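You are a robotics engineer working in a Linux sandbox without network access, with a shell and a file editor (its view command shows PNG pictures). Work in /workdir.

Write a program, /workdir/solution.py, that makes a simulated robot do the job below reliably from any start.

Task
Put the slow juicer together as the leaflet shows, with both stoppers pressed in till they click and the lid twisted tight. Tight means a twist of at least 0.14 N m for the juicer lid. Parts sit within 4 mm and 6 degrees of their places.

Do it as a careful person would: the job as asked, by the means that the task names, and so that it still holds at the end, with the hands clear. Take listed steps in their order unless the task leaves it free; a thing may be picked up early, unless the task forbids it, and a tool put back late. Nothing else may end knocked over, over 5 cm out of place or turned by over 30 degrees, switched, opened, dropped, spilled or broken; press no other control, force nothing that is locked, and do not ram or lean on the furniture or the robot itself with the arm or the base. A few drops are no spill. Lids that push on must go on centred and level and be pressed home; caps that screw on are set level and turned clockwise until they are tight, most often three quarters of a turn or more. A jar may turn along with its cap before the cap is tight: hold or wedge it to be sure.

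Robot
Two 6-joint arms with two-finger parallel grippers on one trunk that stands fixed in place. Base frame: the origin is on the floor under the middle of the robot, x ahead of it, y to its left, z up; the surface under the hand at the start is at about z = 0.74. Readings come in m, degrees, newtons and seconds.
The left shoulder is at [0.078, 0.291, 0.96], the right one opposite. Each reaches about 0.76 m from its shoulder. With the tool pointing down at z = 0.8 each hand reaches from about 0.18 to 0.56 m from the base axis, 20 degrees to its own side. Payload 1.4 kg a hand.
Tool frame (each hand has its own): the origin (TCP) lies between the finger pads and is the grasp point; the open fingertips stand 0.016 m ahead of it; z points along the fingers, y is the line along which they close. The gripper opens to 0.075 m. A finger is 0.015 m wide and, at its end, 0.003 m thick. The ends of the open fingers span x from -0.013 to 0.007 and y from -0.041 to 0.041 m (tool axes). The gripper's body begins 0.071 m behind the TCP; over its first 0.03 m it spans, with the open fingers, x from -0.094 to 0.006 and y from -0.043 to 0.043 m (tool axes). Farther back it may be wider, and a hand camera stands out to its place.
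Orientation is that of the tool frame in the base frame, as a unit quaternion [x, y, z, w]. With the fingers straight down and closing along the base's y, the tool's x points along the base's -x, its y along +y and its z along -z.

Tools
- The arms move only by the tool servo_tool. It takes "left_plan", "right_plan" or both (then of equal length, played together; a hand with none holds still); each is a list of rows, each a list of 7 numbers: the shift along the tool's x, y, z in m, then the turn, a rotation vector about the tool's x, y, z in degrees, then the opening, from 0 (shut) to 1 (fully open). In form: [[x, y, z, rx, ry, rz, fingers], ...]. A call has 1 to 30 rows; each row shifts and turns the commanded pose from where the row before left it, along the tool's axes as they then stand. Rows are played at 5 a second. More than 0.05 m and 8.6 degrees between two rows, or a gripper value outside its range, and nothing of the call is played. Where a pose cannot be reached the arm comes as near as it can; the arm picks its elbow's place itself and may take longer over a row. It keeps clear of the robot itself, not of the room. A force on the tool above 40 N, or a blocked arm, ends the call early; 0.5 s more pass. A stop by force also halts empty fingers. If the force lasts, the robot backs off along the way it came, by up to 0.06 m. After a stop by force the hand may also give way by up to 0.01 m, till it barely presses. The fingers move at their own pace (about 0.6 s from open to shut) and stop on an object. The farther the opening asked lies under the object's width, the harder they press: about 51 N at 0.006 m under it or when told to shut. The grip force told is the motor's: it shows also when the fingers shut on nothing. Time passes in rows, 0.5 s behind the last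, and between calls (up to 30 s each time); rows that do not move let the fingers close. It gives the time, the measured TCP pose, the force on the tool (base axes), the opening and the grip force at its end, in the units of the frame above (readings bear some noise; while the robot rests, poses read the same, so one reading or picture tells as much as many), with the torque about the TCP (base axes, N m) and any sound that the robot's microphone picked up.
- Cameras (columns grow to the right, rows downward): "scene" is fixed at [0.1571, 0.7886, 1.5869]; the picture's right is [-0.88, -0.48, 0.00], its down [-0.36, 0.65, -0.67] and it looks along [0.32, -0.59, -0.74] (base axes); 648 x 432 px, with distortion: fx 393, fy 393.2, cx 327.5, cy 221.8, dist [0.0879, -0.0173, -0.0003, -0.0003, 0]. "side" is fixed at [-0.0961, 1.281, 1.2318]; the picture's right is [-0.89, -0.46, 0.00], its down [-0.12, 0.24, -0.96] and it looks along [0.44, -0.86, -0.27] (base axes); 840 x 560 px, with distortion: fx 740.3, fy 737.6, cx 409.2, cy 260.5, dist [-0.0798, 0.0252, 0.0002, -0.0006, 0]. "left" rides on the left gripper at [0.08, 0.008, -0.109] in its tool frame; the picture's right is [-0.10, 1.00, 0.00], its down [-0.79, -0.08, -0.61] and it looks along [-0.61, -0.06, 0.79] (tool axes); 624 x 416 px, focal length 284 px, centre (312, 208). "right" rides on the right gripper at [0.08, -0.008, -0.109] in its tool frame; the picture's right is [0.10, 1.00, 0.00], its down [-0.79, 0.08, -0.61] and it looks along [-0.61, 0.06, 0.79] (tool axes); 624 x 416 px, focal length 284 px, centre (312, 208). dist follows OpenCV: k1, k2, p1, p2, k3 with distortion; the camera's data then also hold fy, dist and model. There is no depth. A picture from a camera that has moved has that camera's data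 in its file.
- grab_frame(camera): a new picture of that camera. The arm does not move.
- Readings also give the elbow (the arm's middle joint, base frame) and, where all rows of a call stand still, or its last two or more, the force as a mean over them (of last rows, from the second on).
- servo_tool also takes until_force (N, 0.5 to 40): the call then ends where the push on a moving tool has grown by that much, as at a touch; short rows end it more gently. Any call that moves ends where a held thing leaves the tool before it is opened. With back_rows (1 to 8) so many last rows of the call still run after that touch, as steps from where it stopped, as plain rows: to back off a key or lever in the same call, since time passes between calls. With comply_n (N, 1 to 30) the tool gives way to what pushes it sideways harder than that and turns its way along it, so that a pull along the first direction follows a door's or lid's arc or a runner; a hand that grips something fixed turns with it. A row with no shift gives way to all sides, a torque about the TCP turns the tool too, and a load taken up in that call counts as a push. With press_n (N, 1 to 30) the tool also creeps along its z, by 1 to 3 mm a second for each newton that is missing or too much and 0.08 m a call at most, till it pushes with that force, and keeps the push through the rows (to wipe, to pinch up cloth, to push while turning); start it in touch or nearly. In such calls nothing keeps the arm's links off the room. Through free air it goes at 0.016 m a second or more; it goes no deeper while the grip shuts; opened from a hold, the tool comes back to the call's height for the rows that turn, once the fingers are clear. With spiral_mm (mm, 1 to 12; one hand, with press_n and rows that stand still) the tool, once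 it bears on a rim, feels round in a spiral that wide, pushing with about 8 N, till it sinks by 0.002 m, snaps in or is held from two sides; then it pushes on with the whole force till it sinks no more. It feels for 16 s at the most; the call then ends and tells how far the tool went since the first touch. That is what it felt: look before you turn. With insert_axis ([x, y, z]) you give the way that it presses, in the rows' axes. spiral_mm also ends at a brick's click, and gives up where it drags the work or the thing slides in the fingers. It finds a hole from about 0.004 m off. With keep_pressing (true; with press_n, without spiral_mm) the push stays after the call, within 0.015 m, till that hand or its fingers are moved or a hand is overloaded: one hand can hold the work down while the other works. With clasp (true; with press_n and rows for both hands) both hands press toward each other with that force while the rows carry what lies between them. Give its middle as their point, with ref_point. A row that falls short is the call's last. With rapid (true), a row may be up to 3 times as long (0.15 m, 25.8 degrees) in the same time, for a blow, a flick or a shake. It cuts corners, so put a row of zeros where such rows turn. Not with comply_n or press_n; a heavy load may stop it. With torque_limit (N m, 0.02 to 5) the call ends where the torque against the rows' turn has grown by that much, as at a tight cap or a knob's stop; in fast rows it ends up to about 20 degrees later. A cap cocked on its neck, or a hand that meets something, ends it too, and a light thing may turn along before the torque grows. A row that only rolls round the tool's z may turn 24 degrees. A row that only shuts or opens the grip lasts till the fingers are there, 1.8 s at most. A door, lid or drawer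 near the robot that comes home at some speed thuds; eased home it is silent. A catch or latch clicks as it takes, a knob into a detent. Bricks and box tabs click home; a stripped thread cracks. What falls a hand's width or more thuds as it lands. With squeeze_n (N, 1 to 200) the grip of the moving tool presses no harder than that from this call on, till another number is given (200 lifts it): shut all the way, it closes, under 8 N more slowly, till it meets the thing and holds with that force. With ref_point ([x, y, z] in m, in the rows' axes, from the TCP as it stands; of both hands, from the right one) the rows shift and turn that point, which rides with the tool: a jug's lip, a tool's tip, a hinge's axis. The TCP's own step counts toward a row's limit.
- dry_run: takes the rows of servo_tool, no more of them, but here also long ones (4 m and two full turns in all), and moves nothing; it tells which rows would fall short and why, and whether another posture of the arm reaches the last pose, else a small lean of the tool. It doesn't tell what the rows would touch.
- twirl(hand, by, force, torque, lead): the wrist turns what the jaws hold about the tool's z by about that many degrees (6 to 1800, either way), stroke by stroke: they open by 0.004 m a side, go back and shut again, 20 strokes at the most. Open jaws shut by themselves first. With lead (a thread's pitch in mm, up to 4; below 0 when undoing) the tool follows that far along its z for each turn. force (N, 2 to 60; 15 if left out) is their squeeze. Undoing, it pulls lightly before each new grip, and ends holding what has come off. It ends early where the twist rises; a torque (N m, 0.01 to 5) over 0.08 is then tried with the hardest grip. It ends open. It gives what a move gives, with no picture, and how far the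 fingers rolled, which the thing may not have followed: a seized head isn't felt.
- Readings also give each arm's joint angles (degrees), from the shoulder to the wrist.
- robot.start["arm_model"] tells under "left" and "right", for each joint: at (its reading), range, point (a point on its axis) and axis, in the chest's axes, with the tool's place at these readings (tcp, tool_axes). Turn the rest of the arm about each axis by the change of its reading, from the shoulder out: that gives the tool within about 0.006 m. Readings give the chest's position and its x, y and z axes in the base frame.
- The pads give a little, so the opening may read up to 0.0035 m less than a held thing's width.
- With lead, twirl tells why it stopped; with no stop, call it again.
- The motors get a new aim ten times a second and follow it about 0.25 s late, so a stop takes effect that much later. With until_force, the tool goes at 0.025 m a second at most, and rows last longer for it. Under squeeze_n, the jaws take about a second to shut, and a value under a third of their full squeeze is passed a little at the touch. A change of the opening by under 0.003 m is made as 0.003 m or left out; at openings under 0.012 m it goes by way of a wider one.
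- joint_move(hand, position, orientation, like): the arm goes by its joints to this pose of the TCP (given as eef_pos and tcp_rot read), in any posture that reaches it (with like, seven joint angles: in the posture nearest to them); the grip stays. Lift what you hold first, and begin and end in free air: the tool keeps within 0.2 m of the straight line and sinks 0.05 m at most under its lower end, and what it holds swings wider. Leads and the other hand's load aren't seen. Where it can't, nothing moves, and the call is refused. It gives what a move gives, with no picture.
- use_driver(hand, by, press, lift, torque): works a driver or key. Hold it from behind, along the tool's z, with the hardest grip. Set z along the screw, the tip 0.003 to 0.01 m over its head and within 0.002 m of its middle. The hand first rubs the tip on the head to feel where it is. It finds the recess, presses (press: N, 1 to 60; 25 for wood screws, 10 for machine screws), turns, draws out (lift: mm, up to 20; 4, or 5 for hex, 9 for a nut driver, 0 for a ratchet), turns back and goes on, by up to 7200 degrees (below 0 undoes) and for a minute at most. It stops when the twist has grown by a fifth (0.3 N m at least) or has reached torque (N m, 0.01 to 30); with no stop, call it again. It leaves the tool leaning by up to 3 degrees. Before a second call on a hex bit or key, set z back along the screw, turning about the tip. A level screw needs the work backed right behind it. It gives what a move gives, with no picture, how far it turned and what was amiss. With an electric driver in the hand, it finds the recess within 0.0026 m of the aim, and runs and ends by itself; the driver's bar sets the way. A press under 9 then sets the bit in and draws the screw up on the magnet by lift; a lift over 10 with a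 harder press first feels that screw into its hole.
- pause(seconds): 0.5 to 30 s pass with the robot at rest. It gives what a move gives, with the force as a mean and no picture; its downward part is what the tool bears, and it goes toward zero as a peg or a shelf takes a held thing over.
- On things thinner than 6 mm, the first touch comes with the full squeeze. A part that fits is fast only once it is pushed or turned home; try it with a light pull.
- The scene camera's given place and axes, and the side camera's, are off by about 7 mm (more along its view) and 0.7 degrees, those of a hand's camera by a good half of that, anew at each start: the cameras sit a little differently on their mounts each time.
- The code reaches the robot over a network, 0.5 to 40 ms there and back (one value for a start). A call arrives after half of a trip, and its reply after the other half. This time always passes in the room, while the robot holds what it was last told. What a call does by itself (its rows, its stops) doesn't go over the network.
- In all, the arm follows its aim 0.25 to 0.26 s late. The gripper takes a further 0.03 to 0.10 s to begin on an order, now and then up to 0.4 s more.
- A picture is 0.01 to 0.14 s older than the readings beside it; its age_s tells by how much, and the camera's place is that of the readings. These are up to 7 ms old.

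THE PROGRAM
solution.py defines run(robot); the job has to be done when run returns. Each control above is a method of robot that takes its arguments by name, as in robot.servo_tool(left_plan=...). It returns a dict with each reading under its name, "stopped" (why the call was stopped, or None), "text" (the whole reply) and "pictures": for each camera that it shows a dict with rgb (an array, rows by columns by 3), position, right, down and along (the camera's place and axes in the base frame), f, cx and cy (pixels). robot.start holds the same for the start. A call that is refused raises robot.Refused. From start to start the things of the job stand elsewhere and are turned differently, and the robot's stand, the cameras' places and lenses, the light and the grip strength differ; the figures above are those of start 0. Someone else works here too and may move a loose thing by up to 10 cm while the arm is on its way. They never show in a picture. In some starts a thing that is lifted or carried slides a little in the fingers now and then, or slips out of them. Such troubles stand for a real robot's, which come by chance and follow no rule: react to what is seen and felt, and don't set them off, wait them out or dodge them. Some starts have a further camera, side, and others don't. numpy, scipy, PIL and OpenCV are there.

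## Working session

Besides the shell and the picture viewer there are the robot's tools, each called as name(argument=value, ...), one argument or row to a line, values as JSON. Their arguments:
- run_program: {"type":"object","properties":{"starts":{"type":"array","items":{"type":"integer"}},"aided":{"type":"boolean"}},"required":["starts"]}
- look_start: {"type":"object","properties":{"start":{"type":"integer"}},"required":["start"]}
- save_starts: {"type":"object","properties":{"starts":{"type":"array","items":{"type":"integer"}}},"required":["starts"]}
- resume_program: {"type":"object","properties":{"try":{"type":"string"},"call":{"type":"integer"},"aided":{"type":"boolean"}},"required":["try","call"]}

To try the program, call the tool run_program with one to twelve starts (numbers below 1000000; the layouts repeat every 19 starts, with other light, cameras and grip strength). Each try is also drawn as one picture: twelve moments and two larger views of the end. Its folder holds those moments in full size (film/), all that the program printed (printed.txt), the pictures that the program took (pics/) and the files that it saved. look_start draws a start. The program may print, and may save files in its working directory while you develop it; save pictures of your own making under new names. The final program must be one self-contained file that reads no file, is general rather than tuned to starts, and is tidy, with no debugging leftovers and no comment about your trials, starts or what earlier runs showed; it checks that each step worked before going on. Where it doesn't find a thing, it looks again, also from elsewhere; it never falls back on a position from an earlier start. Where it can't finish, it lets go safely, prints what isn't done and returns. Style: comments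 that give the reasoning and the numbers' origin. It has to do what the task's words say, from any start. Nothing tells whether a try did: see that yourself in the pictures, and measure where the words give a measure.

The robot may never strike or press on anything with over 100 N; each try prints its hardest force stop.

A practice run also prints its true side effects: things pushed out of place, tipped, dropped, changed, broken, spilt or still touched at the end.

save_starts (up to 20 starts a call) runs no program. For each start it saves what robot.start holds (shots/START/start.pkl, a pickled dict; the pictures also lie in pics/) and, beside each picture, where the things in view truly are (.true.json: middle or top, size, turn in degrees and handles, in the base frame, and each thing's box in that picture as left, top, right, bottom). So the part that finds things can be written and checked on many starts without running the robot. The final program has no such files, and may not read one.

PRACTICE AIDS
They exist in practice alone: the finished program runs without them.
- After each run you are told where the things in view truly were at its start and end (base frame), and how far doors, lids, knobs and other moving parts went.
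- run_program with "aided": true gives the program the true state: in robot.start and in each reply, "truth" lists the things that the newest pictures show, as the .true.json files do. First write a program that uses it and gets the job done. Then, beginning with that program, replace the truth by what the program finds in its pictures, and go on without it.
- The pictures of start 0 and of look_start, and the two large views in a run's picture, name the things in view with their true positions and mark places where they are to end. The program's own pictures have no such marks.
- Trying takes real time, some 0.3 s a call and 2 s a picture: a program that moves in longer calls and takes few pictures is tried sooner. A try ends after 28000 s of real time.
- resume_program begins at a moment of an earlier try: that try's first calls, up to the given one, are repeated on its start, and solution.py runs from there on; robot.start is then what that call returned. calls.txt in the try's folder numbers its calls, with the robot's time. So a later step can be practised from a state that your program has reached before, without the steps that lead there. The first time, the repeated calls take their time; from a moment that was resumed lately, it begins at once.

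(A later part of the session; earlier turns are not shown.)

```bash
cd /workdir && cat src/e_xfind.py src/f_hand.py
```

```text
# ---------------------------------------------------------------------------
# Finding a thing anywhere on the table.
# ---------------------------------------------------------------------------

WHOLE_TABLE = np.array([(0.1, -0.75), (0.95, 0.75)])  # a little more than the arms can reach
# Weights of brightness, the two colour differences and edge strength. Shadows make brightness the least sure.
WEIGHTS = np.array([0.6, 1, 1, 0.12], np.float32)


def unexplained(world, view):
    """The picture's colours and edge strength, and a last channel that is 0 where something known is seen."""
    size, rows, columns = 4, *view.covered.shape
    pixels = np.stack(np.meshgrid(np.arange(1.5, columns, size), np.arange(1.5, rows, size)), -1)
    rays = unit(np.dstack([(pixels - view.centre) / view.f, np.ones(pixels.shape[:2])]))
    known = np.isfinite(cast_scene(world.scene(view), rays.reshape(-1, 3))[:, 0]).reshape(rays.shape[:2])
    known = cv2.resize(known.astype(np.uint8), (columns, rows), interpolation=cv2.INTER_NEAREST)
    free = 1 - cv2.dilate(known | view.covered | view.own_hand, np.ones((5, 5), np.uint8)).astype(np.float32)
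    edge = sum(np.sum(slope ** 2, 2) for slope in view.slope(1.0))
    edge /= edge + 9 * np.median(edge)  # half strength at three times the picture's grain
    return np.dstack([view.colour, edge]) * WEIGHTS * free[..., None], free


def expected(shape, pose, points, eyes, blur):
    """What the eyes would see toward these points, on average, if the shape stood at that pose."""
    total = 0
    for eye in apply(inv(pose), eyes):
        rays = unit(apply(inv(pose), points.reshape(-1, 3)) - eye)
        rims, _, paints = shape.outline(eye, blur)
        off = np.full(len(rays), np.inf)
        if CLEAR in paints:
            off = cKDTree(unit(rims[paints == CLEAR] - eye)).query(rays)[0] * norm(eye)
        total += np.c_[PAINT[shape.cast(eye, rays)[:, 1].astype(int)], np.exp(-0.5 * (off / blur) ** 2)]
    return (total * WEIGHTS / len(eyes)).astype(np.float32).reshape(*points.shape[:-1], 4)


def candidates(world, shape, views, area, stance, yaws):
    """The likeliest poses of a thing on the table, each with a vote from 0 to 1.

    All pictures are laid onto a few level planes and averaged. What truly is there stays sharp in that
    average and the rest smears out, so it can be matched with the same average made from the shape."""
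    body = apply(stance, shape.skin)
    radius = norm(body[:, :2], axis=1).max()
    cell = np.clip(radius / 12, 2.5 * MM, 10 * MM)
    levels = np.linspace(2 * MM, min(body[:, Z].max() - 1 * MM, 0.085), 4)
    reach = int(radius / cell) + 4

    def planes(xs, ys):
        return np.stack(np.meshgrid(levels, xs, ys, indexing="ij"), -1)[..., [1, 2, 0]]

    places = planes(*(np.arange(low - reach * cell, high + reach * cell, cell) for low, high in area.T))
    places = (places + [0, 0, TABLE]).astype(np.float32)
    total, weight, eyes = 0, 0, []
    for view in views:
        camera = world.camera(view)
        eyes.append(camera[:3, 3] - [*area.mean(0), TABLE])
        pixels = view.pixels(apply(inv(camera).astype(np.float32), places)).reshape(-1, places.shape[2], 2)
        features, free = unexplained(world, view)
        total, weight = total + view.at(features, pixels), weight + view.at(free, pixels)
    # One picture's worth of bare table goes in too, so that a place seen by few counts for less.
    bare = np.float32([*PAINT[GREY], 0.2]) * WEIGHTS
    seen = ((total + 0.5 * bare) / (weight[..., None] + 0.5)).reshape(*places.shape[:-1], 4)
    channels = 4 if any(cone[5] == CLEAR for cone in shape.cones) else 3
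    seen, window, votes = seen[..., :channels], planes(*[np.arange(-reach, reach + 1) * cell] * 2), []
    for yaw in yaws:
        pose = turn(Z, yaw) @ stance
        model = expected(shape, pose, window, np.array(eyes[::len(eyes) // 5 + 1]), cell)[..., :channels]
        near = shape.distance(apply(inv(pose), window.reshape(-1, 3))).reshape(window.shape[:-1]) < 4 * cell
        alike = apart = 0
        for plane, pattern, mask in zip(seen, model, near.any(0, keepdims=True).astype(np.float32).repeat(4, 0)):
            pattern = (pattern - np.average(pattern.reshape(-1, channels), 0, mask.ravel())) * mask[..., None]
            alike += sum(cv2.filter2D(plane[..., k], -1, pattern[..., k]) for k in range(channels))
            apart += (np.sum(pattern ** 2) + cv2.filter2D(np.sum(plane ** 2, 2), -1, mask)
                      - np.sum(cv2.filter2D(plane, -1, mask) ** 2, 2) / mask.sum())
        votes.append(2 * alike / apart)
    yaws, votes = yaws[np.argmax(votes, 0)], np.max(votes, 0)
    found, spots = [], places[0, ..., :2]
    votes[np.any((spots < area[0]) | (spots > area[1]), -1)] = -1
    for _ in range(5):
        best = np.unravel_index(votes.argmax(), votes.shape)
        found.append((votes[best], shift(*spots[best], TABLE) @ turn(Z, yaws[best]) @ stance))
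        votes[norm(spots - spots[best], axis=-1) < max(0.6 * radius, 0.02)] = -1
    return found


def likely_poses(part, views, area, fallen=False):
    """The best candidates for a part that stands or, if it may have fallen, lies in any way."""
    stances = [(part.shape.stance, part.shape.yaws)]
    for stance in part.shape.falls if fallen else ():
        stances.append((stance, part.shape.yaws if stance[Z, Z] < -0.99 else np.arange(0, 360, 15) * DEG))
    options = sum((candidates(part.world, part.shape, views, area, *stance) for stance in stances), [])
    options.sort(key=lambda option: -option[0])
    return [option for option in options[:8] if option[0] > 0.7 * options[0][0]]


def lettering(world, views, side):
    """How bright the tray is where PULP and JUICE would be printed if they were on this side."""
    x, y = np.meshgrid(np.r_[-116:-80:4, 82:118:4], side * np.arange(42, 54, 3))
    points, light = np.c_[x.ravel(), y.ravel(), np.full(x.size, 10)] * MM, []
    for view in views:
        seen = apply(inv(world.camera(view)) @ world.base.pose(), points)
        free = view.shows(seen) & (cast_scene(world.scene(view), unit(seen))[:, 0] > norm(seen, axis=1) - 5 * MM)
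        light += list(view.at(view.colour, view.pixels(seen))[free, 0])
    return np.median(light) if light else 0


def find(part, views, options, needed):
    """Tries each (vote, pose) by fitting the part's edges there in all pictures, and keeps the best."""
    world, part.known, last = part.world, False, part.pose()
    before, trials = (world.state, world.covariance, part.rest, part.parent, part.play), []
    for vote, pose in options:
        # The nearest pictures go first. The base has to start with the room cameras, as the arms still err.
        if part is not world.base:
            views = sorted(views, key=lambda view: norm(world.camera(view)[:3, 3] - pose[:3, 3]))
        standing = np.allclose(pose[Z], part.shape.stance[Z] + [0, 0, 0, TABLE])
        across = 3 + 0.06 * part.shape.radius / MM
        # Off the table top the lean is in doubt. A poor first picture can mislead a wide search, so a narrow one too.
        doubts = [spread(across, 0.15, 0.15, 8)] if standing else [spread(across, across, lean, 8) for lean in (1, 8)]
        play = STANDING if standing else LYING
        for doubt, yaw in product(doubts, (0, np.pi) if part.name == "bowl" else (0,)):
            world.state, world.covariance = (np.copy(array) for array in before[:2])
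            part.put(pose @ turn(Z, yaw), doubt, play=play)
            fits = [world.fit_part(view, part) for view in views]
            support = np.sqrt([fit.support for fit in fits])
            quality = support @ [fit.quality for fit in fits] / (support.sum() + 5)
            if quality > needed:
                trials.append((quality + 0.3 * vote, (world.state, world.covariance, part.rest, None, play)))
    world.state, world.covariance, part.rest, part.parent, part.play = max([(0, before), *trials], key=lambda t: t[0])[1]
    part.known = bool(trials)
    if part.known and part is world.base:
        # Its two ends look alike. At first the lettering tells them apart, later the way it stood before.
        if world.table is None:
            wrong_way = lettering(world, views, 1) > lettering(world, views, -1)
        else:
            wrong_way = part.pose()[:, X] @ last[:, X] < 0
        if wrong_way:
            part.put(part.pose() @ turn(Z, np.pi), STANDING)
    return part.known

# ---------------------------------------------------------------------------
# Moving an arm without touching anything.
# ---------------------------------------------------------------------------

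def eased(length):
    """Shares of a way that is so many full rows long; it starts and ends gently, or the soft joints swing."""
    count = int(length) + 3
    speed = np.minimum(np.minimum(np.arange(count), np.arange(count)[::-1]) + 0.7, 2.5)
    return np.cumsum(speed) / speed.sum()


def raised(pose, height):
    return shift(z=height) @ pose


def backed_off(tool, distance):
    """The empty hand comes and goes halfway between upright and along its fingers."""
    away = unit([0, 0, 1] - tool[..., :3, Z]) * distance
    return shift(*np.moveaxis(away, -1, 0)) @ tool


PARKED = (0.22, 0.5, 1.02, 30, 15)  # out of the other arm's way and of the room cameras' sight lines


class Hand(Arm):
    TRAVEL_ROOM = 15 * MM  # kept on the way: the tool sags by a centimetre while it moves

    @property
    def other(self):
        return next(arm for arm in self.world.arms if arm is not self)

    def clearance(self, q, gap, skip=(), load=None, extra=(), later=False):
        """For each row of joint readings, the least distance to anything, up to 3 cm.

        The load is a shape with its pose in tool axes; extra are more shapes with their poses.
        Later, the other arm will be parked."""
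        frames, hand = self.true_links(q), hand_balls(round(gap, 3))
        if load:
            rim = apply(load[1], load[0].skin)
            hand = np.vstack([hand, np.c_[rim, np.zeros(len(rim))]])
        links, link_radii = self.link_balls(frames)
        outer = LINK_BALLS[:, 0] >= 2
        places = np.concatenate([apply(frames[-1], hand[:, :3]), links[:, outer]], 1)
        radii = np.r_[hand[:, 3], link_radii[outer] + 0.015]  # the motors' edges stand out of the links' balls
        guarded = np.r_[hand[:, X] < 0.01, link_radii[outer] > 0]
        # The fingertips have to go down to the table for flat parts, so they get 3 mm of credit there.
        # While a part's place is unknown, all that is lower than the tallest loose part counts as taken.
        floor = TABLE + 0.11 * any(not self.world.parts[name].known for name in STEPS)
        least = np.minimum((places[..., Z] - radii - floor + 3 * MM * (radii == 0)).min(1), 0.03)
        low, high = (places - radii[:, None]).min(1) - 0.03, (places + radii[:, None]).max(1) + 0.03
        for shape, pose in self.world.things(self.load, *skip) + list(extra):
            corners = apply(pose, shape.corners)
            start, end = corners.min(0), corners.max(0)
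            near = np.flatnonzero(np.all((low < end) & (high > start), 1))
            reach = radii[:, None] + 0.03
            i, j = np.nonzero(np.all((places[near] + reach > start) & (places[near] - reach < end), 2))
            gaps = shape.distance(apply(inv(pose), places[near[i], j])) - radii[j] - shape.margin * guarded[j]
            np.minimum.at(least, near[i], gaps)
        # The other arm and this arm's own first links, against the larger balls and a tenth of the small ones.
        coarse = (radii > 0) | (np.arange(len(radii)) % 10 == 0)
        there, sizes = self.other.balls(self.other.posture(*PARKED) if later else self.other.q)
        gaps = cdist(places[:, coarse].reshape(-1, 3), there) - sizes - 0.02
        least = np.minimum(least, (gaps.min(1).reshape(len(q), -1) - radii[coarse]).min(1))
        coarse[len(hand):] = False
        coarse &= np.r_[abs(hand[:, X] + TOOL[0, 3]) > 0.04, np.zeros(outer.sum(), bool)]
        inner = LINK_BALLS[:, 0] <= 2
        gaps = norm(places[:, coarse, None] - links[:, None, inner], axis=3) - link_radii[inner]
        return np.minimum(least, (gaps.min(2) - radii[coarse]).min(1))

    def posture(self, x, y, z, heading, tilt):
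        """Joint readings for a pose given in m and degrees for the left hand, or for its mirror image."""
        return self.joints_for(tool_at(x, y * self.side, z, heading * DEG * self.side, tilt * DEG))[0]

    def carried(self):
        return self.load and (self.load.shape, inv(self.pose()) @ self.load.pose())

    def length(self, a, b):
        """About how far the hand goes between two postures; the factors are the joints' levers in m."""
        return norm((a - b) * [0.55, 0.55, 0.45, 0.25, 0.2, 0.16], axis=-1)

    def route(self, goal):
        """Postures to go through to the goal: the shortest free way among more and more random ones."""
        random, ends, load = np.random.default_rng(0), np.array([self.q, goal]), self.carried()
        gap, tools, nodes = max(self.gap, self.opening), self.true_links(ends)[-1], ends
        room = np.minimum(self.TRAVEL_ROOM, self.clearance(ends, gap, load=load) - 1.5 * MM)

        @lru_cache(None)
        def free(i, j):
            q = np.linspace(nodes[i], nodes[j], int(self.length(nodes[i], nodes[j]) / 0.012) + 5)
            # Near an end that is itself close to something, the room asked for grows gradually.
            needed = np.minimum((room + 0.12 * self.length(q[:, None], ends)).min(1), self.TRAVEL_ROOM)
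            return np.all(self.clearance(q, gap, load=load) >= needed)

        # Mostly the way leads up and toward the shoulder. At the end of the reach it may have to go sideways.
        for count, up, across in (0, 0, 0), (40, 0.08, 0.04), (120, 0.05, 0.06), (240, 0.06, 0.07):
            if count:
                vias = between(*tools, random.choice([0, 0, 0.25, 0.5, 0.75, 1, 1], count))
                offsets = random.normal([0, 0, up], [across, across, 0.7 * up], (count, 3))
                vias[:, :3, 3] += offsets * random.uniform(0.4, 2, (count, 1))
                vias[:, :2, 3] += (self.shoulder[:2] - vias[:, :2, 3]) * random.uniform(0, 3 * up, (count, 1))
                q = np.clip(self.joints_for(vias)[0], JOINT_LOW, JOINT_HIGH)
                nodes = np.vstack([nodes, q[self.clearance(q, gap, load=load) > self.TRAVEL_ROOM]])
            cost = self.length(nodes[:, None], nodes) + 0.05  # a link that is blocked gets cost 0
            # Links are tried only as a way needs them. In a hard case those at the two ends are all tried first.
            links = [(i, j) for i in (0, 1) for j in range(2, len(nodes)) if count > 40]
            for _ in range(60 + 2 * count):
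                for i, j in links:
                    cost[i, j] = cost[j, i] = cost[i, j] * free(i, j)
                total, previous = dijkstra(cost, indices=1, return_predecessors=True)
                if np.isinf(total[0]):
                    break
                way = [0]
                while way[-1] != 1:
                    way.append(previous[way[-1]])
                links = [sorted(link) for link in zip(way, way[1:])]
                if all(free(*link) for link in links):
                    return nodes[way[1:]]
        raise NoWay(f"the {self.name} hand finds no free way")

    def play(self, aims, **options):
        """Sends the rows that lead through these poses, given as the readings show them."""
        aims = np.array([self.aim, *aims])
        steps = step_between(aims[:-1], aims[1:]) / [1, 1, 1, DEG, DEG, DEG]
        rows = [[*step, self.opening / FULL_GAP] for step in steps.tolist()]
        self.aim, robot = aims[-1], self.world.robot
        for part in np.array_split(rows, -(-len(rows) // 30)):
            try:
                reply = robot.servo_tool(**{self.name + "_plan": part.tolist()}, **options)
            except robot.Refused as refusal:
                self.aim = self.reading
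                raise Trouble(str(refusal)) from refusal
            for arm in self.world.arms:
                arm.read(reply)
            self.world.clicks += "snap" in str(reply.get("heard"))
            if reply["stopped"] or any("out of reach" in key for key in reply):
                self.aim = self.reading
                if "left the tool" in str(reply["stopped"]):
                    raise Dropped("a part has slipped out of the fingers")
                if reply["stopped"]:
                    raise Trouble(reply["stopped"])
                return

    def travel(self, goal):
        """Goes by a free way to these joint readings."""
        q, aims = self.q, []
        for via in self.route(goal):
            # A row may be 0.05 m and 8.6 degrees long; a load is carried at three quarters of that pace.
            tools = self.links(np.linspace(q, via, 21))[-1]
            steps = 20 * step_between(tools[:-1], tools[1:]) / np.repeat([0.046, 8 * DEG], 3)
            length = norm(steps.reshape(-1, 3), axis=1).max() / (0.75 if self.load else 1)
            aims += list(self.links(q + np.outer(np.r_[eased(length), 1], via - q))[-1])
            q = via
        self.play(aims)
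        if self.length(self.q, goal) > 0.05:
            raise Trouble(f"the {self.name} hand is held up on its way")
        # Rows are relative, so the aim is only reckoned. At rest in free air the reading tells about where it is.
        self.aim, self.trim = between(self.aim, self.reading, 0.3), np.zeros(3)

    def aim_for(self, tool, push=(0, 0, 0)):
        """The aim at which the tool has this true pose while its fingertips push with that force."""
        q, room = self.joints_for(tool)
        if np.min(room) < -5 * DEG:  # less than that is made up by the margins, or missed by a few millimetres
            raise NoWay(f"the {self.name} hand can't reach that far")
        q = np.clip(q, JOINT_LOW - 2 * DEG, JOINT_HIGH + 2 * DEG)
        tips = apply(self.links(q + 1e-6 * np.eye(7, 6, -1))[-1], PAD)
        return self.links(q + (tips[1:] - tips[0]) / 1e-6 @ push / STIFFNESS)[-1]

    def slide(self, tool, pace=20 * MM, push=(0, 0, 0)):
        """Goes straight to a true tool pose."""
        goal = shift(*self.trim) @ self.aim_for(tool, push)
        step = step_between(self.aim, goal)
        length = max(norm(step[:3]) / pace, norm(step[3:]) / (5 * DEG))
        self.play(between(self.aim, goal, eased(length)))

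    def steer(self, tool):
        """A slide through free air. Friction leaves the joints short of their aim; the next slide makes up for it."""
        self.slide(tool)
        missing = self.aim_for(tool)[:3, 3] - self.reading[:3, 3]
        self.trim = np.clip(self.trim + 0.6 * np.clip(missing, -4 * MM, 4 * MM), -10 * MM, 10 * MM)
        return missing

    def line_up(self, tool, within, level=False):
        """Steers to a pose, if need be a few times. Returns by how much it is missed, with level only sideways."""
        for _ in range(3):
            missed = norm(self.steer(tool)[:3 - level])
            if missed < within:
                break
        return missed

    def relax(self):
        """Takes off what push is left."""
        self.play(between(self.aim, shift(*self.trim) @ self.reading, eased(1)))

    def wiggle(self):
        """Two small circles. A chamfer can't centre a part against the joints' friction, unless these move."""
        angles, radii = np.arange(18) * 45 * DEG, np.r_[2, [4] * 14, 2, 0, 0] * MM
        self.play(shift(radii * np.cos(angles), radii * np.sin(angles)) @ self.aim)

    def back_off(self, distance, move=backed_off):
        """Backs off, or rises, by that much or as far as the joints allow."""
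        tools = np.array([move(self.pose(), share * distance) for share in np.linspace(0, 1, 12)])
        reached = np.cumprod(self.joints_for(tools)[1] > -4 * DEG).sum()
        if reached > 1 and distance > 0:
            self.slide(tools[reached - 1])

    def fingers(self, opening, **options):
        self.opening = opening
        self.play([self.aim], **options)

    def look(self, watched=None):
        return self.world.study(self.world.view(self.name), watched)
```

```bash
cd /workdir && cat src/g_plan.py src/h_look.py
```

```text
# ---------------------------------------------------------------------------
# Choosing hand and grip. The arms are short for this table, so most grips have to be tilted.
# ---------------------------------------------------------------------------

TILTS = np.arange(-30, 86, 5) * DEG
HEADINGS = np.arange(0, 360, 10) * DEG
PAD, PAD_RADIUS = np.array([-2, 0, 9]) * MM, 7.5 * MM  # the largest circle on a fingertip, in tool axes
Grip = namedtuple("Grip", "tool width cost")  # the tool's pose in the part's axes, at heading 0


def grips_for(part, tilts=TILTS):
    holds = part.step.holds if part.step else RING_HOLDS
    # After a failure, grips between the grid's angles and dearer ones get their chance.
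    grips, random = [], np.random.default_rng(part.failures)
    twist, tip = random.uniform(-1, 1, 2) * [5 * DEG, 2.5 * DEG] * (part.failures > 0)
    for rank, (width, lowest, wall, past) in enumerate(np.array(holds) * MM):
        for offset in sorted({-wall, wall}):
            for tilt in tilts + tip:
                height = lowest + PAD_RADIUS * (abs(np.cos(tilt)) + abs(np.sin(tilt)))
                if abs(tilt) > 90 * DEG:  # the part's top may be on the table
                    height = min(height, part.shape.height - 11 * MM)
                tool = turn(Z, twist) @ tool_at(past, offset, height, 0, tilt) @ shift(*-PAD)
                # At about 25 degrees the camera has a good view of both the part and what lies below it.
                cost = rank + ((tilt - 25 * DEG) / (40 * DEG)) ** 2
                grips.append(Grip(tool, width, cost + random.uniform(0, min(1.5 * part.failures, 4))))
    return grips


def opening_for(grip, spare):
    return min(grip.width + 2 * spare, FULL_GAP)


def stance_costs(hand, part, pose, grips, rise, spare, any_yaw=False):
    """Cost of taking or leaving the part at this pose, for each grip and heading; infinite where it can't be.

    The hand has to fit there open by spare a side, to back off, and to rise with the part. It had better have
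    room to spare, a straight wrist and a camera that sees the part."""
    itself = [] if any_yaw else [(part.shape, pose)]
    costs = np.full((len(grips), len(HEADINGS)), np.inf)
    tools = pose @ turn(Z, HEADINGS) @ np.array([grip.tool for grip in grips])[:, None]
    widths = np.array([grip.width for grip in grips])
    for grip in {grip.width: grip for grip in grips}.values():
        g, h = np.nonzero((widths == grip.width)[:, None] & (hand.joints_for(tools)[1] > 0))
        room, gap = np.full(len(g), np.inf), np.full(len(g), np.inf)
        moves = [(backed_off, distance * MM) for distance in (0, 12, 28, 50)]
        moves += [(raised, height) for height in np.linspace(rise, 0, int(rise / 0.03) + 1, endpoint=False)]
        for move, distance in moves:
            if not len(g):
                break
            q, joint_room = hand.joints_for(move(tools[g, h], distance))
            if move is raised:
                free = hand.clearance(q, grip.width, skip=[part], later=True)
            else:
                free = hand.clearance(q, opening_for(grip, spare), skip=[part], extra=itself, later=True)
            room, gap = np.minimum(room, joint_room), np.minimum(gap, free)
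            keep = (room > 0) & (gap > 1 * MM)
            g, h, room, gap = g[keep], h[keep], room[keep], gap[keep]
        swivel = hand.joints_for(tools[g, h])[0][:, 4:] - [np.pi / 2, 0]
        middle = apply(pose, apply(grip.tool, PAD) * [0, 0, 1])
        blind = hand.world.hidden(middle, (tools[g, h] @ hand.mount)[:, :3, 3], part)
        costs[g, h] = 3 * np.exp(-room / (4 * DEG)) + 6 * np.exp(-gap / (2.5 * MM))
        costs[g, h] += 0.3 * (swivel ** 2).sum(1) + 3 * blind
    return costs


def seat_of(part):
    """The part's final pose. Only base and bowl have a yaw that counts."""
    support = part.world.parts[part.step.support]
    seat = support.pose() @ shift(part.step.x * MM, 0, part.step.z * MM)
    if part.name == "sieve" and support.done:  # the sieve has more play than its cup, so it can take up half of that one's
        seat = shift(*-offset_of(support)[:2] / 2) @ seat
    return seat


def offset_of(part):
    """Where the part's foot is from its seat, in the room's axes."""
    return part.pose()[:3, 3] - seat_of(part)[:3, 3]


def lift_for(part):
    """How far the part has to go straight up to be free."""
    offset = offset_of(part)
    return max(0.04, (part.step.over + 15) * MM - offset[Z]) if norm(offset[:2]) < 0.02 else 0.04


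def spare_for(part):
    """How far the open fingers stay off a part that they are to take; less where there is little room."""
    return 5 * MM if norm(offset_of(part)[:2]) < 0.02 else 9 * MM


def stuck(part):
    """Whether the part is centred on its seat and may be partly pushed or screwed on."""
    offset = offset_of(part)
    return (part.name in STICKING and norm(offset[:2]) < 4 * MM and offset[Z] < (part.step.rest + 4) * MM
            and lean_of(part.pose()) < 6 * DEG)


def free_spots(part, count):
    """Places on the table where the part has room, those first that both hands reach well."""
    world, spots = part.world, []
    taken = [footprint(apply(pose, shape.skin)) for shape, pose in world.things(part)] + world.reserved
    for x in np.arange(0.22, 0.66, 0.02):
        for y in np.arange(-0.56, 0.57, 0.02):
            room = min(-cv2.pointPolygonTest(outline, (x, y), True) for outline in taken) - part.shape.radius
            if room > 12 * MM and cv2.pointPolygonTest(world.table, (x, y), True) > 0.5 * part.shape.radius:
                awkward = sorted(abs(norm(hand.shoulder[:2] - (x, y)) - 0.4) for hand in world.arms)
                spots.append((awkward[0] + 0.5 * awkward[1] - 2 * min(room, 0.06), x, y))
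    chosen = []
    for _, *spot in sorted(spots):
        if len(chosen) < count and all(norm(np.subtract(spot, other)) > 0.05 for other in chosen):
            chosen.append(spot)
    return [shift(*spot, TABLE) @ turn(Z, yaw_of(seat_of(part))) for spot in chosen]


class Carry(namedtuple("Carry", "cost hand grip heading yaw spot aside", defaults=[(0, 0)])):
    """Taking a part at a heading in its own axes, and leaving it turned by yaw on a spot, or else on its seat."""

    def grasp(self, part):
        return part.pose() @ turn(Z, self.heading) @ self.grip.tool

    def goal(self, part):
        return shift(*self.aside) @ (seat_of(part) if self.spot is None else self.spot) @ turn(Z, self.yaw)

    def height(self, part):
        return part.pose()[Z, 3] - self.goal(part)[Z, 3]

    def tool(self, part, height):
        """The tool's pose that puts the part, as it now lies in the hand, this far over the goal."""
        return raised(self.goal(part), height) @ inv(part.pose()) @ self.hand.pose()


def carries(part, grips, takes, leaves, spot=None):
    """The cheapest carry for each yaw, given each hand's stance costs at the two ends."""
    best, own = [], np.array([[grip.cost] for grip in grips])
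    for k, yaw in enumerate(HEADINGS):
        total = own + np.array(takes) + np.roll(leaves, -k, -1)
        a, g, h = np.unravel_index(total.argmin(), total.shape)
        best.append(Carry(total[a, g, h], part.world.arms[a], grips[g], HEADINGS[h], yaw, spot))
    return best


def cheapest(options):
    if not options:
        raise NoWay("there is no room")
    return min(options, key=lambda option: option.cost)


def seat_costs(part, grips):
    pose = raised(seat_of(part), 6 * MM * (part.name == "seal"))  # on its last bit, the fingers may brush the bowl's rim
    return np.array([stance_costs(hand, part, pose, grips, (part.step.over + 15) * MM, 5 * MM) for hand in part.world.arms])


def plan_carry(part):
    """The carry to the seat or, if there is no good one, to a spot from which there is."""
    grips, hands, stride = grips_for(part), part.world.arms, part.step.period // 10
    seat = seat_costs(part, grips)
    here = [stance_costs(hand, part, part.pose(), grips, lift_for(part), spare_for(part)) for hand in hands]
    if part.name in TWISTED:  # the more headings a grip has on the seat, the fewer strokes it takes
        seat += 20 / np.maximum(np.isfinite(seat).sum(-1, keepdims=True) - 1, 0.1)
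    best = cheapest(carries(part, grips, here, seat)[::stride])
    own = np.array([[grip.cost] for grip in grips])
    second_carry = 3  # what one more carry is worth, in the units of the stance costs
    if stuck(part) or np.isfinite(best.cost) and best.cost < (own + here).min() + (own + seat).min() + second_carry:
        return best
    for spot in free_spots(part, 10):
        there = [stance_costs(hand, part, spot, grips, 0.04, 9 * MM, any_yaw=True) for hand in hands]
        onward = np.array([carry.cost for carry in carries(part, grips, there, seat)])
        for k, carry in enumerate(carries(part, grips, here, there, spot)):
            best = cheapest([best, carry._replace(cost=carry.cost + np.roll(onward, k)[::stride].min() + second_carry)])
    return best if np.isfinite(best.cost) or lean_of(part.pose()) < 20 * DEG else plan_tumble(part)


def plan_tumble(part):
    """For a fallen part that can't be set up from where it lies: the carry that lays it so that it can be."""
    grips, options = grips_for(part, np.arange(-175, 180, 10) * DEG), []

    def costs(pose):
        return np.array([stance_costs(hand, part, pose, grips, 0.04, 9 * MM) for hand in part.world.arms])

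    here = costs(part.pose())
    for upright in free_spots(part, 2) if np.isfinite(here).any() else ():
        setting_up = np.array([[grip.cost] for grip in grips]) + costs(upright).min(-1, keepdims=True)
        for stance, angle in product(sorted(part.shape.falls, key=lean_of)[:3], HEADINGS[::6]):
            spot = upright @ turn(Z, angle) @ stance
            there = costs(spot)
            carry = cheapest(carries(part, grips, here, there, spot)[::1 if len(part.shape.yaws) == 1 else 18])
            # From upside down it may take a second such carry.
            again = 30 if lean_of(stance) < lean_of(part.pose()) - 20 * DEG else np.inf
            options.append(carry._replace(cost=carry.cost + min((there + setting_up).min(), again)))
    return cheapest(options)


def plan_aside(part):
    """The carry to any free spot."""
    grips, hands = grips_for(part), part.world.arms
    here = [stance_costs(hand, part, part.pose(), grips, 0.04, 9 * MM) for hand in hands]
    options = []
    for spot in free_spots(part, 4):
        there = [stance_costs(hand, part, spot, grips, 0.04, 9 * MM, any_yaw=True) for hand in hands]
        options += carries(part, grips, here, there, spot)
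    return cheapest(options)


def plan_way_out(part, carry, origin):
    """The carry that leaves a held part on the table, with the grip as it is."""
    grip = carry.grip._replace(tool=inv(part.pose()) @ carry.hand.pose())
    spots = free_spots(part, 10) + [origin] * bool(abs(origin[Z, 3] - TABLE) < 2 * MM and lean_of(origin) < 2 * DEG)
    costs = np.array([stance_costs(carry.hand, part, spot, [grip], 0.04, 5 * MM)[0] for spot in spots])
    if not np.isfinite(costs).any():
        raise NoWay(f"there is no place to put the {part.name} down")
    s, h = np.unravel_index(costs.argmin(), costs.shape)
    return carry._replace(spot=spots[s], yaw=HEADINGS[h])

# ---------------------------------------------------------------------------
# Looking round.
# ---------------------------------------------------------------------------

# Poses of the left hand (x, y, z, heading, tilt) from which its camera sees its half of the table from several
# sides; the right hand's are their mirror images. All are at the start's height, well over the parts.
SURVEY = [(0.22, 0.18, 1.01, 10, 10), (0.28, 0.12, 1.0, 50, -5), (0.25, 0.34, 1.01, 30, 5), (0.3, 0.36, 1.0, -65, 0),
          (0.24, 0.47, 1.01, -30, 20), (0.4, 0.4, 1.01, -30, 25), (0.46, 0.25, 1.03, 10, 25), (0.46, 0.1, 1.05, -20, 28)]
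# Bold things are sought first: they calibrate the arms, and what they explain can't mislead the later searches.
SEARCH_ORDER = ["base", "hopper", "screen", "pulp cup", "pusher", "auger", "sieve", "lid", "pulp stopper",
                "juice stopper", "seal", "cage", "bowl", "leaflet", "juice cup"]
SURE = 0.42  # fit quality: the right part gives 0.45 to 0.7, a similar one in its place up to 0.4


def go_to(hand, *pose):
    goal = hand.posture(*pose)
    if hand.length(hand.q, goal) > 0.03:
        hand.travel(goal)


def room_views(world):
    return [world.view(name) for name in world.room_cameras]


def look_round(part, pose, distance, count):
    """Yields pictures from different sides of where the part may be, taken with an empty hand from about that far."""
    world, target, options = part.world, apply(pose, part.shape.ball()[0]), []
    grids = np.meshgrid(HEADINGS, np.arange(0, 61, 10) * DEG, distance * np.array([1, 1.3, 1.7]))
    heading, tilt, far = (grid.ravel() for grid in grids)
    tools = tool_at(*target, heading, tilt) @ shift(-0.02, 0, -far)  # a little under the fingertips in the picture
    for hand in world.arms:
        (q, room), eyes = hand.joints_for(tools), (tools @ hand.mount)[:, :3, 3]
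        costs = far / distance + abs(tilt - 20 * DEG) + 0.5 * hand.length(hand.q, q)
        costs += 2 * world.hidden(apply(pose, (0, 0, part.shape.height)), eyes, part)
        usable = np.flatnonzero(room > 3 * DEG)
        for i in usable[hand.clearance(q[usable], hand.opening, later=True) > 0.025] if len(usable) else ():
            options.append([costs[i], hand, q[i], unit(eyes[i] - target)])
    for _ in range(count if options else 0):
        _, hand, q, side = min(options, key=lambda option: option[0])
        for option in options:
            option[0] += 3 * np.exp(-norm(option[3] - side) / 0.3) + 0.3 * (option[1] is not hand)
        try:
            go_to(hand.other, *PARKED)
            hand.travel(q)
        except NoWay:
            continue
        yield world.view(hand.name)


def tour(world):
    """Pictures of the whole table from all cameras."""
    for hand in world.arms:
        hand.opening = 4 * MM  # nearly shut, the fingers hide least
        go_to(hand, *PARKED)
    views = room_views(world)
    for hand in world.arms:
        for pose in SURVEY:
            go_to(hand, *pose)
            views.append(world.view(hand.name))
        go_to(hand, *PARKED)
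    return views


def studied(world, views):
    for view in views:
        world.study(view)
        yield view


def seek(part, views, area, fallen=False, guesses=()):
    """Looks again for a part that isn't known: closer at the likeliest places, each time content with less."""
    world, views = part.world, list(views)
    for needed in SURE, 0.37, 0.32:
        for _, pose in likely_poses(part, views, area, fallen)[:1 if needed == SURE else 2]:
            views += studied(world, look_round(part, pose, 0.17, 2))
        if find(part, views, likely_poses(part, views, area, fallen) + list(guesses), needed):
            return
        if area is not WHOLE_TABLE:
            area = WHOLE_TABLE
            views += studied(world, tour(world))
    raise Trouble(f"the {part.name} is nowhere to be seen")


def survey(world):
    for hand in world.arms:
        world.fit_fingers(world.view(hand.name, world.robot.start["pictures"][hand.name]))
    views, parts = tour(world), [world.parts[name] for name in SEARCH_ORDER]
    for part in parts:
        if not find(part, views, likely_poses(part, views, WHOLE_TABLE), SURE) and part is world.base:
            seek(part, views, WHOLE_TABLE)
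    for part in parts:
        if part.step and not part.known and not find(part, views, likely_poses(part, views, WHOLE_TABLE), SURE):
            seek(part, views, WHOLE_TABLE)
    world.table = footprint(np.vstack([apply(part.pose(), part.shape.skin) for part in parts if part.step]))


def around(part):
    return part.pose()[:2, 3] + [[-0.16], [0.16]]  # a part is moved by 10 cm at the most, and few roll farther


def spotted(part):
    """Tries to find a part that may have been moved without moving an arm, as it may be right by a hand."""
    world, missed, part.known = part.world, part.missed, False
    views = room_views(world) + [world.view(hand.name) for hand in world.arms]
    found = find(part, views, likely_poses(part, views, around(part)) + [(0.5, part.pose())], SURE)
    part.known, part.missed = True, 0 if found else missed
    return found


def relocate(part):
    """Looks all round for a part that has been moved or dropped. Both hands have to be empty."""
    world, last, part.known = part.world, part.pose(), False
    for hand in world.arms:
        hand.back_off(TABLE + 0.15 - hand.pose()[Z, 3])
    # It may have stayed where it was or, over the juicer, have sunk onto its seat.
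    over_seat, guesses = part.step and norm(offset_of(part)[:2]) < 0.03, [(0.5, last)]
    if over_seat:
        guesses += [(0.5, shift(z=-offset_of(part)[Z]) @ last), (0.5, seat_of(part))]
    views = list(studied(world, look_round(part, last if over_seat else shift(*last[:2, 3], TABLE), 0.22, 4)))
    seek(part, views + room_views(world), around(part), part.step is not None, guesses)


def moved_parts(world):
    """Finds anew what the room cameras miss on the table. Returns the parts that have gone elsewhere."""
    for view in room_views(world):
        world.study(view)
    moved = []
    for part in world.known_parts():
        if part.missed and part.parent is None:
            before, empty_handed = part.pose(), not any(hand.load for hand in world.arms)
            if not spotted(part) and part.missed > 2 and empty_handed and part.name != "leaflet":
                relocate(part)
                raise Trouble(f"the {part.name} had to be looked for")
            moved += [part] * bool(norm((part.pose() - before)[:3, 3]) > 0.01)
    return moved


def check_table(hand):
    """Someone may move any loose thing while an arm is on its way. That spoils the plan if it is near the hand."""
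    for part in moved_parts(hand.world):
        if norm((part.pose() - hand.pose())[:2, 3]) < 0.15 + part.shape.radius:
            raise Trouble(f"the {part.name} has been moved")
```

```bash
cd /workdir && cat src/i_job.py; cat dev/replay.py dev/rec.py
```

```text
# ---------------------------------------------------------------------------
# Taking, carrying and leaving a part.
# ---------------------------------------------------------------------------

# How far a part may shift as the fingers shut or open, and between two looks on its seat.
IN_HAND, SEATED = spread(1.5, 1.5, 1.5, 1.5), spread(1, 1, 1, 1)


def confirm(hand, part):
    """Updates a standing part's pose from the hand's camera, which may also show that it has gone."""
    fit = hand.look(part)
    if fit.support > 15 and not fit.good and fit.quality < 0.38:  # any edges at all: a bare place gives up to 0.31
        raise Lost(f"the {part.name} isn't where it was")


def inspect(hand, part):
    """Finds how a part has come to rest, from other sides if the hand's first picture shows too little of it."""
    world, others = part.world, look_round(part, part.pose(), 0.14, 3)
    fits = (world.study(view, part) for view in chain([world.view(hand.name)], others))
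    if not any(fit.good and fit.support > 20 for fit in fits):
        raise Lost(f"the {part.name} isn't where it was put")


def confirm_held(hand, part):
    """Updates a held part's pose. It may have slid a good way, or out of the fingers."""
    if hand.gap < 1.2 * MM:  # the thinnest wall reads 2.5 mm
        raise Dropped(f"the {part.name} isn't in the fingers")
    if not hand.look(part).good:
        hand.world.fit_part(hand.world.view(hand.name), part, 7)


def approach(part, carry, spare):
    """Brings the open hand to where it is to grip."""
    hand = carry.hand
    if not np.isfinite(carry.cost):
        raise NoWay(f"no hand can take the {part.name} to its place")
    go_to(hand.other, *PARKED)
    hand.opening = opening_for(carry.grip, spare)
    hand.travel(hand.joints_for(backed_off(carry.grasp(part), 50 * MM))[0])
    # Someone may move the part up to the last moment, so there is a look before each move and before the grip.
    confirm(hand, part)
    check_table(hand)
    for distances in (24,), (9, 0):
        for distance in distances:
            hand.steer(backed_off(carry.grasp(part), distance * MM))
        confirm(hand, part)
    if hand.line_up(carry.grasp(part), 1.5 * MM) > 4 * MM:
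        raise Trouble(f"the {hand.name} hand doesn't get to the {part.name}")


def shut_on(part, carry, squeeze):
    hand, opening = carry.hand, carry.hand.opening
    hand.fingers(0, squeeze_n=squeeze)
    if hand.gap < 1.2 * MM or abs(hand.gap - carry.grip.width) > 5 * MM:  # the pads give by up to 3.5 mm
        hand.fingers(opening)
        raise Lost(f"the fingers have missed the {part.name}")


def take(part, carry):
    hand = carry.hand
    approach(part, carry, spare_for(part))
    shut_on(part, carry, part.step.squeeze)
    part.put(part.pose(), IN_HAND, hand)
    hand.load = part


def descend(part, carry, rest):
    """Lowers the held part to that height over its goal. False if it is held up sooner.

    The force reading is mostly friction, so a touch is told by the tool staying behind. In steps of 6 mm the
    soft arm then presses with some 10 N."""
    start, end = carry.height(part), rest - 1.5 * MM
    for height in np.linspace(start, end, int(np.ceil(abs(start - end) / (6 * MM))) + 1)[1:]:
        carry.hand.slide(carry.tool(part, height))
        if carry.height(part) > height + 4 * MM:
            carry.hand.wiggle()
            if carry.height(part) > height + 4 * MM:
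                break
    confirm_held(carry.hand, part)
    return carry.height(part) < rest + 2.5 * MM and lean_of(inv(carry.goal(part)) @ part.pose()) < 8 * DEG


# Where a part is tried if it is held up on a rim, in mm from where its seat is seen. The fits leave 1 to 2 mm.
TRIES = [(0, 0), (0, 0)] + [(radius * np.cos(angle), radius * np.sin(angle)) for radius, count in ((1.8, 5), (3.6, 9))
                            for angle in np.arange(count) * 4 * np.pi / count]


def bring(part, carry):
    """Lifts the held part, carries it to its goal and lowers it there; on its seat, also pushes or turns it home."""
    hand, step = carry.hand, part.step
    over, entry, rest = np.array([step.over, step.entry, step.rest] if carry.spot is None else [20, 3, 0]) * MM
    hand.back_off(lift_for(part), raised)
    confirm_held(hand, part)
    hand.travel(hand.joints_for(carry.tool(part, over + 15 * MM))[0])
    confirm_held(hand, part)
    check_table(hand)
    hand.steer(carry.tool(part, entry + 11 * MM))
    pushes = 0
    for x, y in TRIES:
        attempt = carry._replace(aside=(x * MM, y * MM))
        hand.steer(attempt.tool(part, entry + 7 * MM))
        confirm_held(hand, part)
        if hand.line_up(attempt.tool(part, entry + 3 * MM), 1 * MM, level=True) > 5 * MM:
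            break  # something holds the hand off
        if not descend(part, attempt, rest):
            entry = min(entry, carry.height(part))
        elif carry.spot is not None or finish(part, carry):
            return
        else:
            pushes += 1
        hand.back_off(6 * MM, raised)
        if pushes == 3:  # then the grip is more likely at fault than the place
            break
    raise Trouble(f"the {part.name} doesn't go down")


def let_go(part, carry):
    hand, pose = carry.hand, part.pose()
    hand.relax()
    hand.fingers(opening_for(carry.grip, 5 * MM))
    hand.load = None
    if carry.spot is None:
        part.put(pose, spread(1.5, 2.5, 1.5, 1.5), part.world.parts[part.step.support], SEATED)
    elif lean_of(carry.spot) > 20 * DEG:
        part.put(pose, 3 * LYING, play=LYING)
    else:
        part.put(shift(*pose[:2, 3], TABLE) @ turn(Z, yaw_of(pose)), spread(2, 0.15, 0.15, 2), play=STANDING)


# ---------------------------------------------------------------------------
# The parts that need more than setting down.
# ---------------------------------------------------------------------------

def push_seal_home(part, carry):
    """The seal is tight all the way down the shaft. Pushed off its middle it cocks, so it stays in the grip."""
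    hand = carry.hand
    hand.fingers(0, squeeze_n=30)
    if hand.gap < 22 * MM:  # it is squashed flat unless it is on the shaft
        hand.fingers(0, squeeze_n=part.step.squeeze)
        return False
    for force in 6, 10, 14, 20, 26, 32:
        hand.slide(carry.tool(part, max(carry.height(part) - 8 * MM, 0)), pace=4 * MM, push=(0, 0, -force))
        if hand.force[Z] > 25:  # the most that a push fit takes
            break
    return True


def click_stopper(part, carry):
    """Pushed straight down, a spout tips the bowl from 11 N on. So the push leans toward the bowl's foot, and
    the sideways share comes first, as it has to take up the bowl's play."""
    world, hand = part.world, carry.hand
    clicks, inward = world.clicks, unit((world.parts["bowl"].pose() - seat_of(part))[:3, 3] * [1, 1, 0])
    for across, down in (8, 4), (10, 11), (11, 16), (13, 21), (16, 26), (19, 32):
        hand.slide(carry.tool(part, 0), pace=3 * MM, push=across * inward - [0, 0, down])
        part.done = world.clicks > clicks
        if part.done or norm(hand.force) > 30:
            break
    return part.done


def strokes(part, carry, stride, push, count):
    """Turns the held part clockwise under a light push and yields at each stride; regrips where the arm ends."""
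    hand = carry.hand
    grasp = inv(shift(*part.pose()[:3, 3])) @ hand.pose()
    part.put(part.pose(), IN_HAND, part.world.parts[part.step.support])

    def tool(angle):
        return shift(*part.pose()[:3, 3]) @ turn(Z, -angle) @ grasp

    def farthest(angle, way):
        """The angle up to which the hand can turn that way, with some room left for new estimates."""
        angles = angle + way * np.arange(2, 41) * 5 * DEG
        q, room = hand.joints_for(tool(angles))
        free = (room > 3 * DEG) & (hand.clearance(q, opening_for(carry.grip, 5 * MM)) > 1 * MM)
        return np.r_[angle, angles][np.cumprod(free).sum()]

    first = 0
    for _ in range(count):
        last = farthest(first, 1)
        angles = np.linspace(first, last, int(np.ceil((last - first) / stride)) + 1)
        for angle, advance in zip(angles, np.diff(angles, prepend=first)):
            hand.slide(tool(angle), push=(0, 0, -push))
            part.turned += advance
            yield
        hand.relax()
        hand.fingers(opening_for(carry.grip, 5 * MM))
        first = farthest(last, -1)
        hand.play(hand.aim_for(tool(last + (first - last) * share)) for share in eased((last - first) / (5 * DEG)))
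        hand.look(part)
        hand.line_up(tool(first), 1.5 * MM)
        hand.fingers(0, squeeze_n=part.step.squeeze)


def key_auger(part, carry):
    """The auger's socket is a hexagon: it drops onto the shaft once in 60 degrees."""
    hand, top = carry.hand, carry.hand.pose()[Z, 3]
    grasp = part.pose()[:3, 3] - hand.pose()[:3, 3]
    for _ in strokes(part, carry, 7 * DEG, 6, 4):
        if hand.pose()[Z, 3] < top - 4 * MM:
            part.put(raised(part.pose(), hand.pose()[Z, 3] + grasp[Z] - part.pose()[Z, 3]), IN_HAND, hand)
            carry = carry._replace(yaw=yaw_of(inv(seat_of(part)) @ part.pose()))
            descend(part, carry, 0)
            hand.slide(carry.tool(part, 0), push=(0, 0, -10))
            return True
    raise Trouble("the auger doesn't drop onto the shaft")


def tighten_lid(part, carry):
    """The thread runs at under 0.1 N m for half a turn and then ends hard.

    Beyond that the fingers slip on the chute and tip the bowl, hence the short strides and the stop at once."""
    hand, binding = carry.hand, 0
    for _ in strokes(part, carry, 8 * DEG, 3, 10):
        twist = hand.torque + np.cross(hand.pose()[:3, 3] - part.pose()[:3, 3], hand.force)
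        # The 0.14 N m asked for, and the joints' friction of up to 0.15 N m that the reading may include.
        hard = twist[Z] > 0.38
        if hard and part.turned > 135 * DEG:
            part.done = True
            return True
        binding = binding + 1 if hard else 0
        if binding == 3:
            raise Trouble("the lid binds before the end of its thread")
    raise Trouble("the lid doesn't get tight")


FINISH = {"seal": push_seal_home, "auger": key_auger, "pulp stopper": click_stopper, "juice stopper": click_stopper,
          "lid": tighten_lid}
FELT = ("pulp stopper", "juice stopper", "lid")  # a picture can't tell that these are home


def finish(part, carry):
    """Pushes or turns a part home if it needs that. False if it doesn't go in here."""
    if part.name in FINISH:
        if not FINISH[part.name](part, carry):
            return False
        # Under such a load the arm bends by up to a centimetre, which its readings don't show.
        height = 0 if part.done else max(offset_of(part)[Z], 0)
        part.put(raised(seat_of(part), height), IN_HAND, carry.hand)
    return True

import sys,pickle,glob,cv2,numpy as np
sys.path.insert(0,'/workdir/dev');sys.path.insert(0,'/workdir')
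class Fake:
    def __init__(s,start): s.start=start
def survey(S,start):
    """world + views from a recorded survey"""
    d=pickle.load(open(glob.glob(f'/workdir/runs/01[78]_start{start}/log.pkl')[0],'rb'))
    W=S.World(Fake(d['start']));views=[];truth={}
    for h in W.arms:
        W.fit_fingers(W.view(h.name,d['start']['pictures'][h.name]))
    for t in d['start']['truth']: truth[(t['name'],tuple(t['centre']))]=t
    for n,k,r in d['log']:
        if 'left_eef_pos' in r:
            for h in W.arms: h.read(r)
        for t in r.get('truth') or []: truth[(t['name'],tuple(t['centre']))]=t
        for c,p in r['pictures'].items():
            p=dict(p,rgb=cv2.imdecode(p['rgb'],1));v=W.view(c,p);v.rgb=p['rgb'];views.append(v)
    return W,views,list(truth.values())
class Replay:
    """plays a recorded try back from a mark, whatever the program asks"""
    def __init__(s,d,n): s.d=d;s.n=n;s.start=d['start']
    def __getattr__(s,name):
        def call(**k):
            nm,kk,r=s.d['log'][s.n];s.n+=1
            assert nm==name,(s.n,nm,name)
            return dict(r,pictures={c:dict(p,rgb=cv2.imdecode(p['rgb'],1)) for c,p in r['pictures'].items()})
        return call
def at_call(S,run,call):
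    """the world at the last mark before this call, with the arms read at the call; and that call's view"""
    d=pickle.load(open(f'/workdir/runs/{run}/log.pkl','rb'));n=max(k for k in d['marks'] if k<call);m=d['marks'][n]
    W=S.World(Fake(d['start']));W.table=m['table'];W.state=m['state'];W.covariance=m['cov'];by={**W.parts,**{a.name:a for a in W.arms},None:None}
    for k,x in m['parts'].items(): vars(W.parts[k]).update(x,parent=by[x['parent']])
    for a in W.arms: x=m['arms'][a.name];vars(a).update(x,load=by[x['load']])
    last=[e[2] for e in d['log'][:call] if 'left_eef_pos' in e[2]][-1]
    for a in W.arms: a.read(last)
    v=None
    for c,p in d['log'][call-1][2]['pictures'].items():
        p=dict(p,rgb=cv2.imdecode(p['rgb'],1));v=W.view(c,p);v.rgb=p['rgb']
    return W,v,d
def replay_from(S,run,call):
    """the world at the mark before this call, wired to the recorded replies"""
    d=pickle.load(open(f'/workdir/runs/{run}/log.pkl','rb'));n=max(k for k in d['marks'] if k<call);m=d['marks'][n]
    R=Replay(d,n);R.Refused=KeyError;W=S.World(R);W.table=m['table'];W.state=m['state'];W.covariance=m['cov'];by={**W.parts,**{a.name:a for a in W.arms},None:None}
    for k,x in m['parts'].items(): vars(W.parts[k]).update(x,parent=by[x['parent']])
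    last=[e[2] for e in d['log'][:n] if 'left_eef_pos' in e[2]][-1]
    for a in W.arms: x=m['arms'][a.name];vars(a).update(x,load=by[x['load']]);a.read(last)
    return W,R,next(W.parts[k] for k in S.STEPS if not W.parts[k].done)
import pickle,time
class Rec:
    """records replies; gives the truth for printing"""
    def __init__(s,robot,say=print):
        s.Refused=getattr(robot,'Refused',KeyError);s.say=say;s.robot=robot;s.start=robot.start;s.log=[];s.truth=robot.start.get('truth');s.n=0;s.pic=0;s.marks={}
    def __getattr__(s,name):
        f=getattr(s.robot,name)
        def call(**k):
            r=f(**k);s.n+=1
            if r.get('pictures'): s.pic+=1
            if r.get('truth'): s.truth=r['truth']
            odd={a:b for a,b in r.items() if not a.startswith(('left_','right_')) and 'allow a turn' not in a and not a.startswith('stop') and a not in('taken','time','text','pictures','truth','stopped','chest position','chest axes')}
            if odd or r.get('stopped'): s.say('   [%d]'%s.n,(r.get('stopped') or '')[:90],odd or '')
            c={a:b for a,b in r.items() if a!='pictures'}
            c['pictures']={n:{a:(cv2.imencode('.png',b)[1] if a=='rgb' else b) for a,b in p.items()} for n,p in r.get('pictures',{}).items()}
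            s.log.append((name,k,c));return r
        return call
    def save(s,**more): pickle.dump(dict(start=s.start,log=s.log,marks=s.marks,**more),open('log.pkl','wb'))
def true_of(rec,part):
    ts=[t for t in rec.truth if NAMES.get(t['name'])==part.name or ('stopper' in part.name and 'stopper' in t['name'])]
    return min(ts,key=lambda t:norm(np.array(t['centre'])-part.pose()[:3,3])) if ts else None
def report(rec,part,tag='',fit=None,hand=None):
    b=part.world.base;s='%-9s [%d]'%(tag,rec.n)
    st=step_between(seat_of(part),part.pose()) if part.step else np.zeros(6)
    d=part.pose()[:3,3]-seat_of(part)[:3,3]
    s+=' est-seat %s lean %.1f'%(d*1000,lean_of(part.pose())/DEG) if norm(d[:2])<.03 else ''
    if rec.truth:
        t,tb=true_of(rec,part),true_of(rec,b)
        if t and tb:
            e=apply(part.pose(),[0,0,part.shape.height/2])-apply(b.pose(),[0,0,.0785])-(np.array(t['centre'])-tb['centre'])
            s+=' err %s true foot %.0f tilt %s yaw %s'%(e*1000,(t['foot_top_z'][0]-TABLE)*1000,t['tilt'],t['yaw'])
    if fit is not None: s+=' q %.2f n %d jar %.0f'%(fit.quality,fit.support,getattr(fit,'jar',-1))
    if hand: s+=' gap %.1f F %s'%(hand.gap*1000,hand.force.round(0))
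    print(s)

def mark(rec,W):
    nm=lambda p:p and p.name
    rec.marks[rec.n]=dict(state=W.state.copy(),cov=W.covariance.copy(),table=W.table,
        parts={n:dict({k:v for k,v in vars(p).items() if k not in('world','shape','step','parent')},parent=nm(p.parent)) for n,p in W.parts.items()},
        arms={a.name:dict(aim=a.aim,opening=a.opening,q_seen=a.q_seen,load=nm(a.load)) for a in W.arms})
def restore(rec):
    import base64,zlib
    m=pickle.loads(zlib.decompress(base64.b64decode(MARK)));rec.n=m['call'];rec.log=[('x',{},{'pictures':{}})]*rec.n
    rec.start=dict(m['start'],**{k:v for k,v in rec.start.items() if k!='pictures'});rec.truth=rec.truth or m['truth']
    W=World(rec);W.table=m['table'];W.state=m['state'];W.covariance=m['cov'];by={**W.parts,**{a.name:a for a in W.arms},None:None}
    for n,d in m['parts'].items(): vars(W.parts[n]).update(d,parent=by[d['parent']])
    for a in W.arms: d=m['arms'][a.name];vars(a).update(d,load=by[d['load']])
    return W
```

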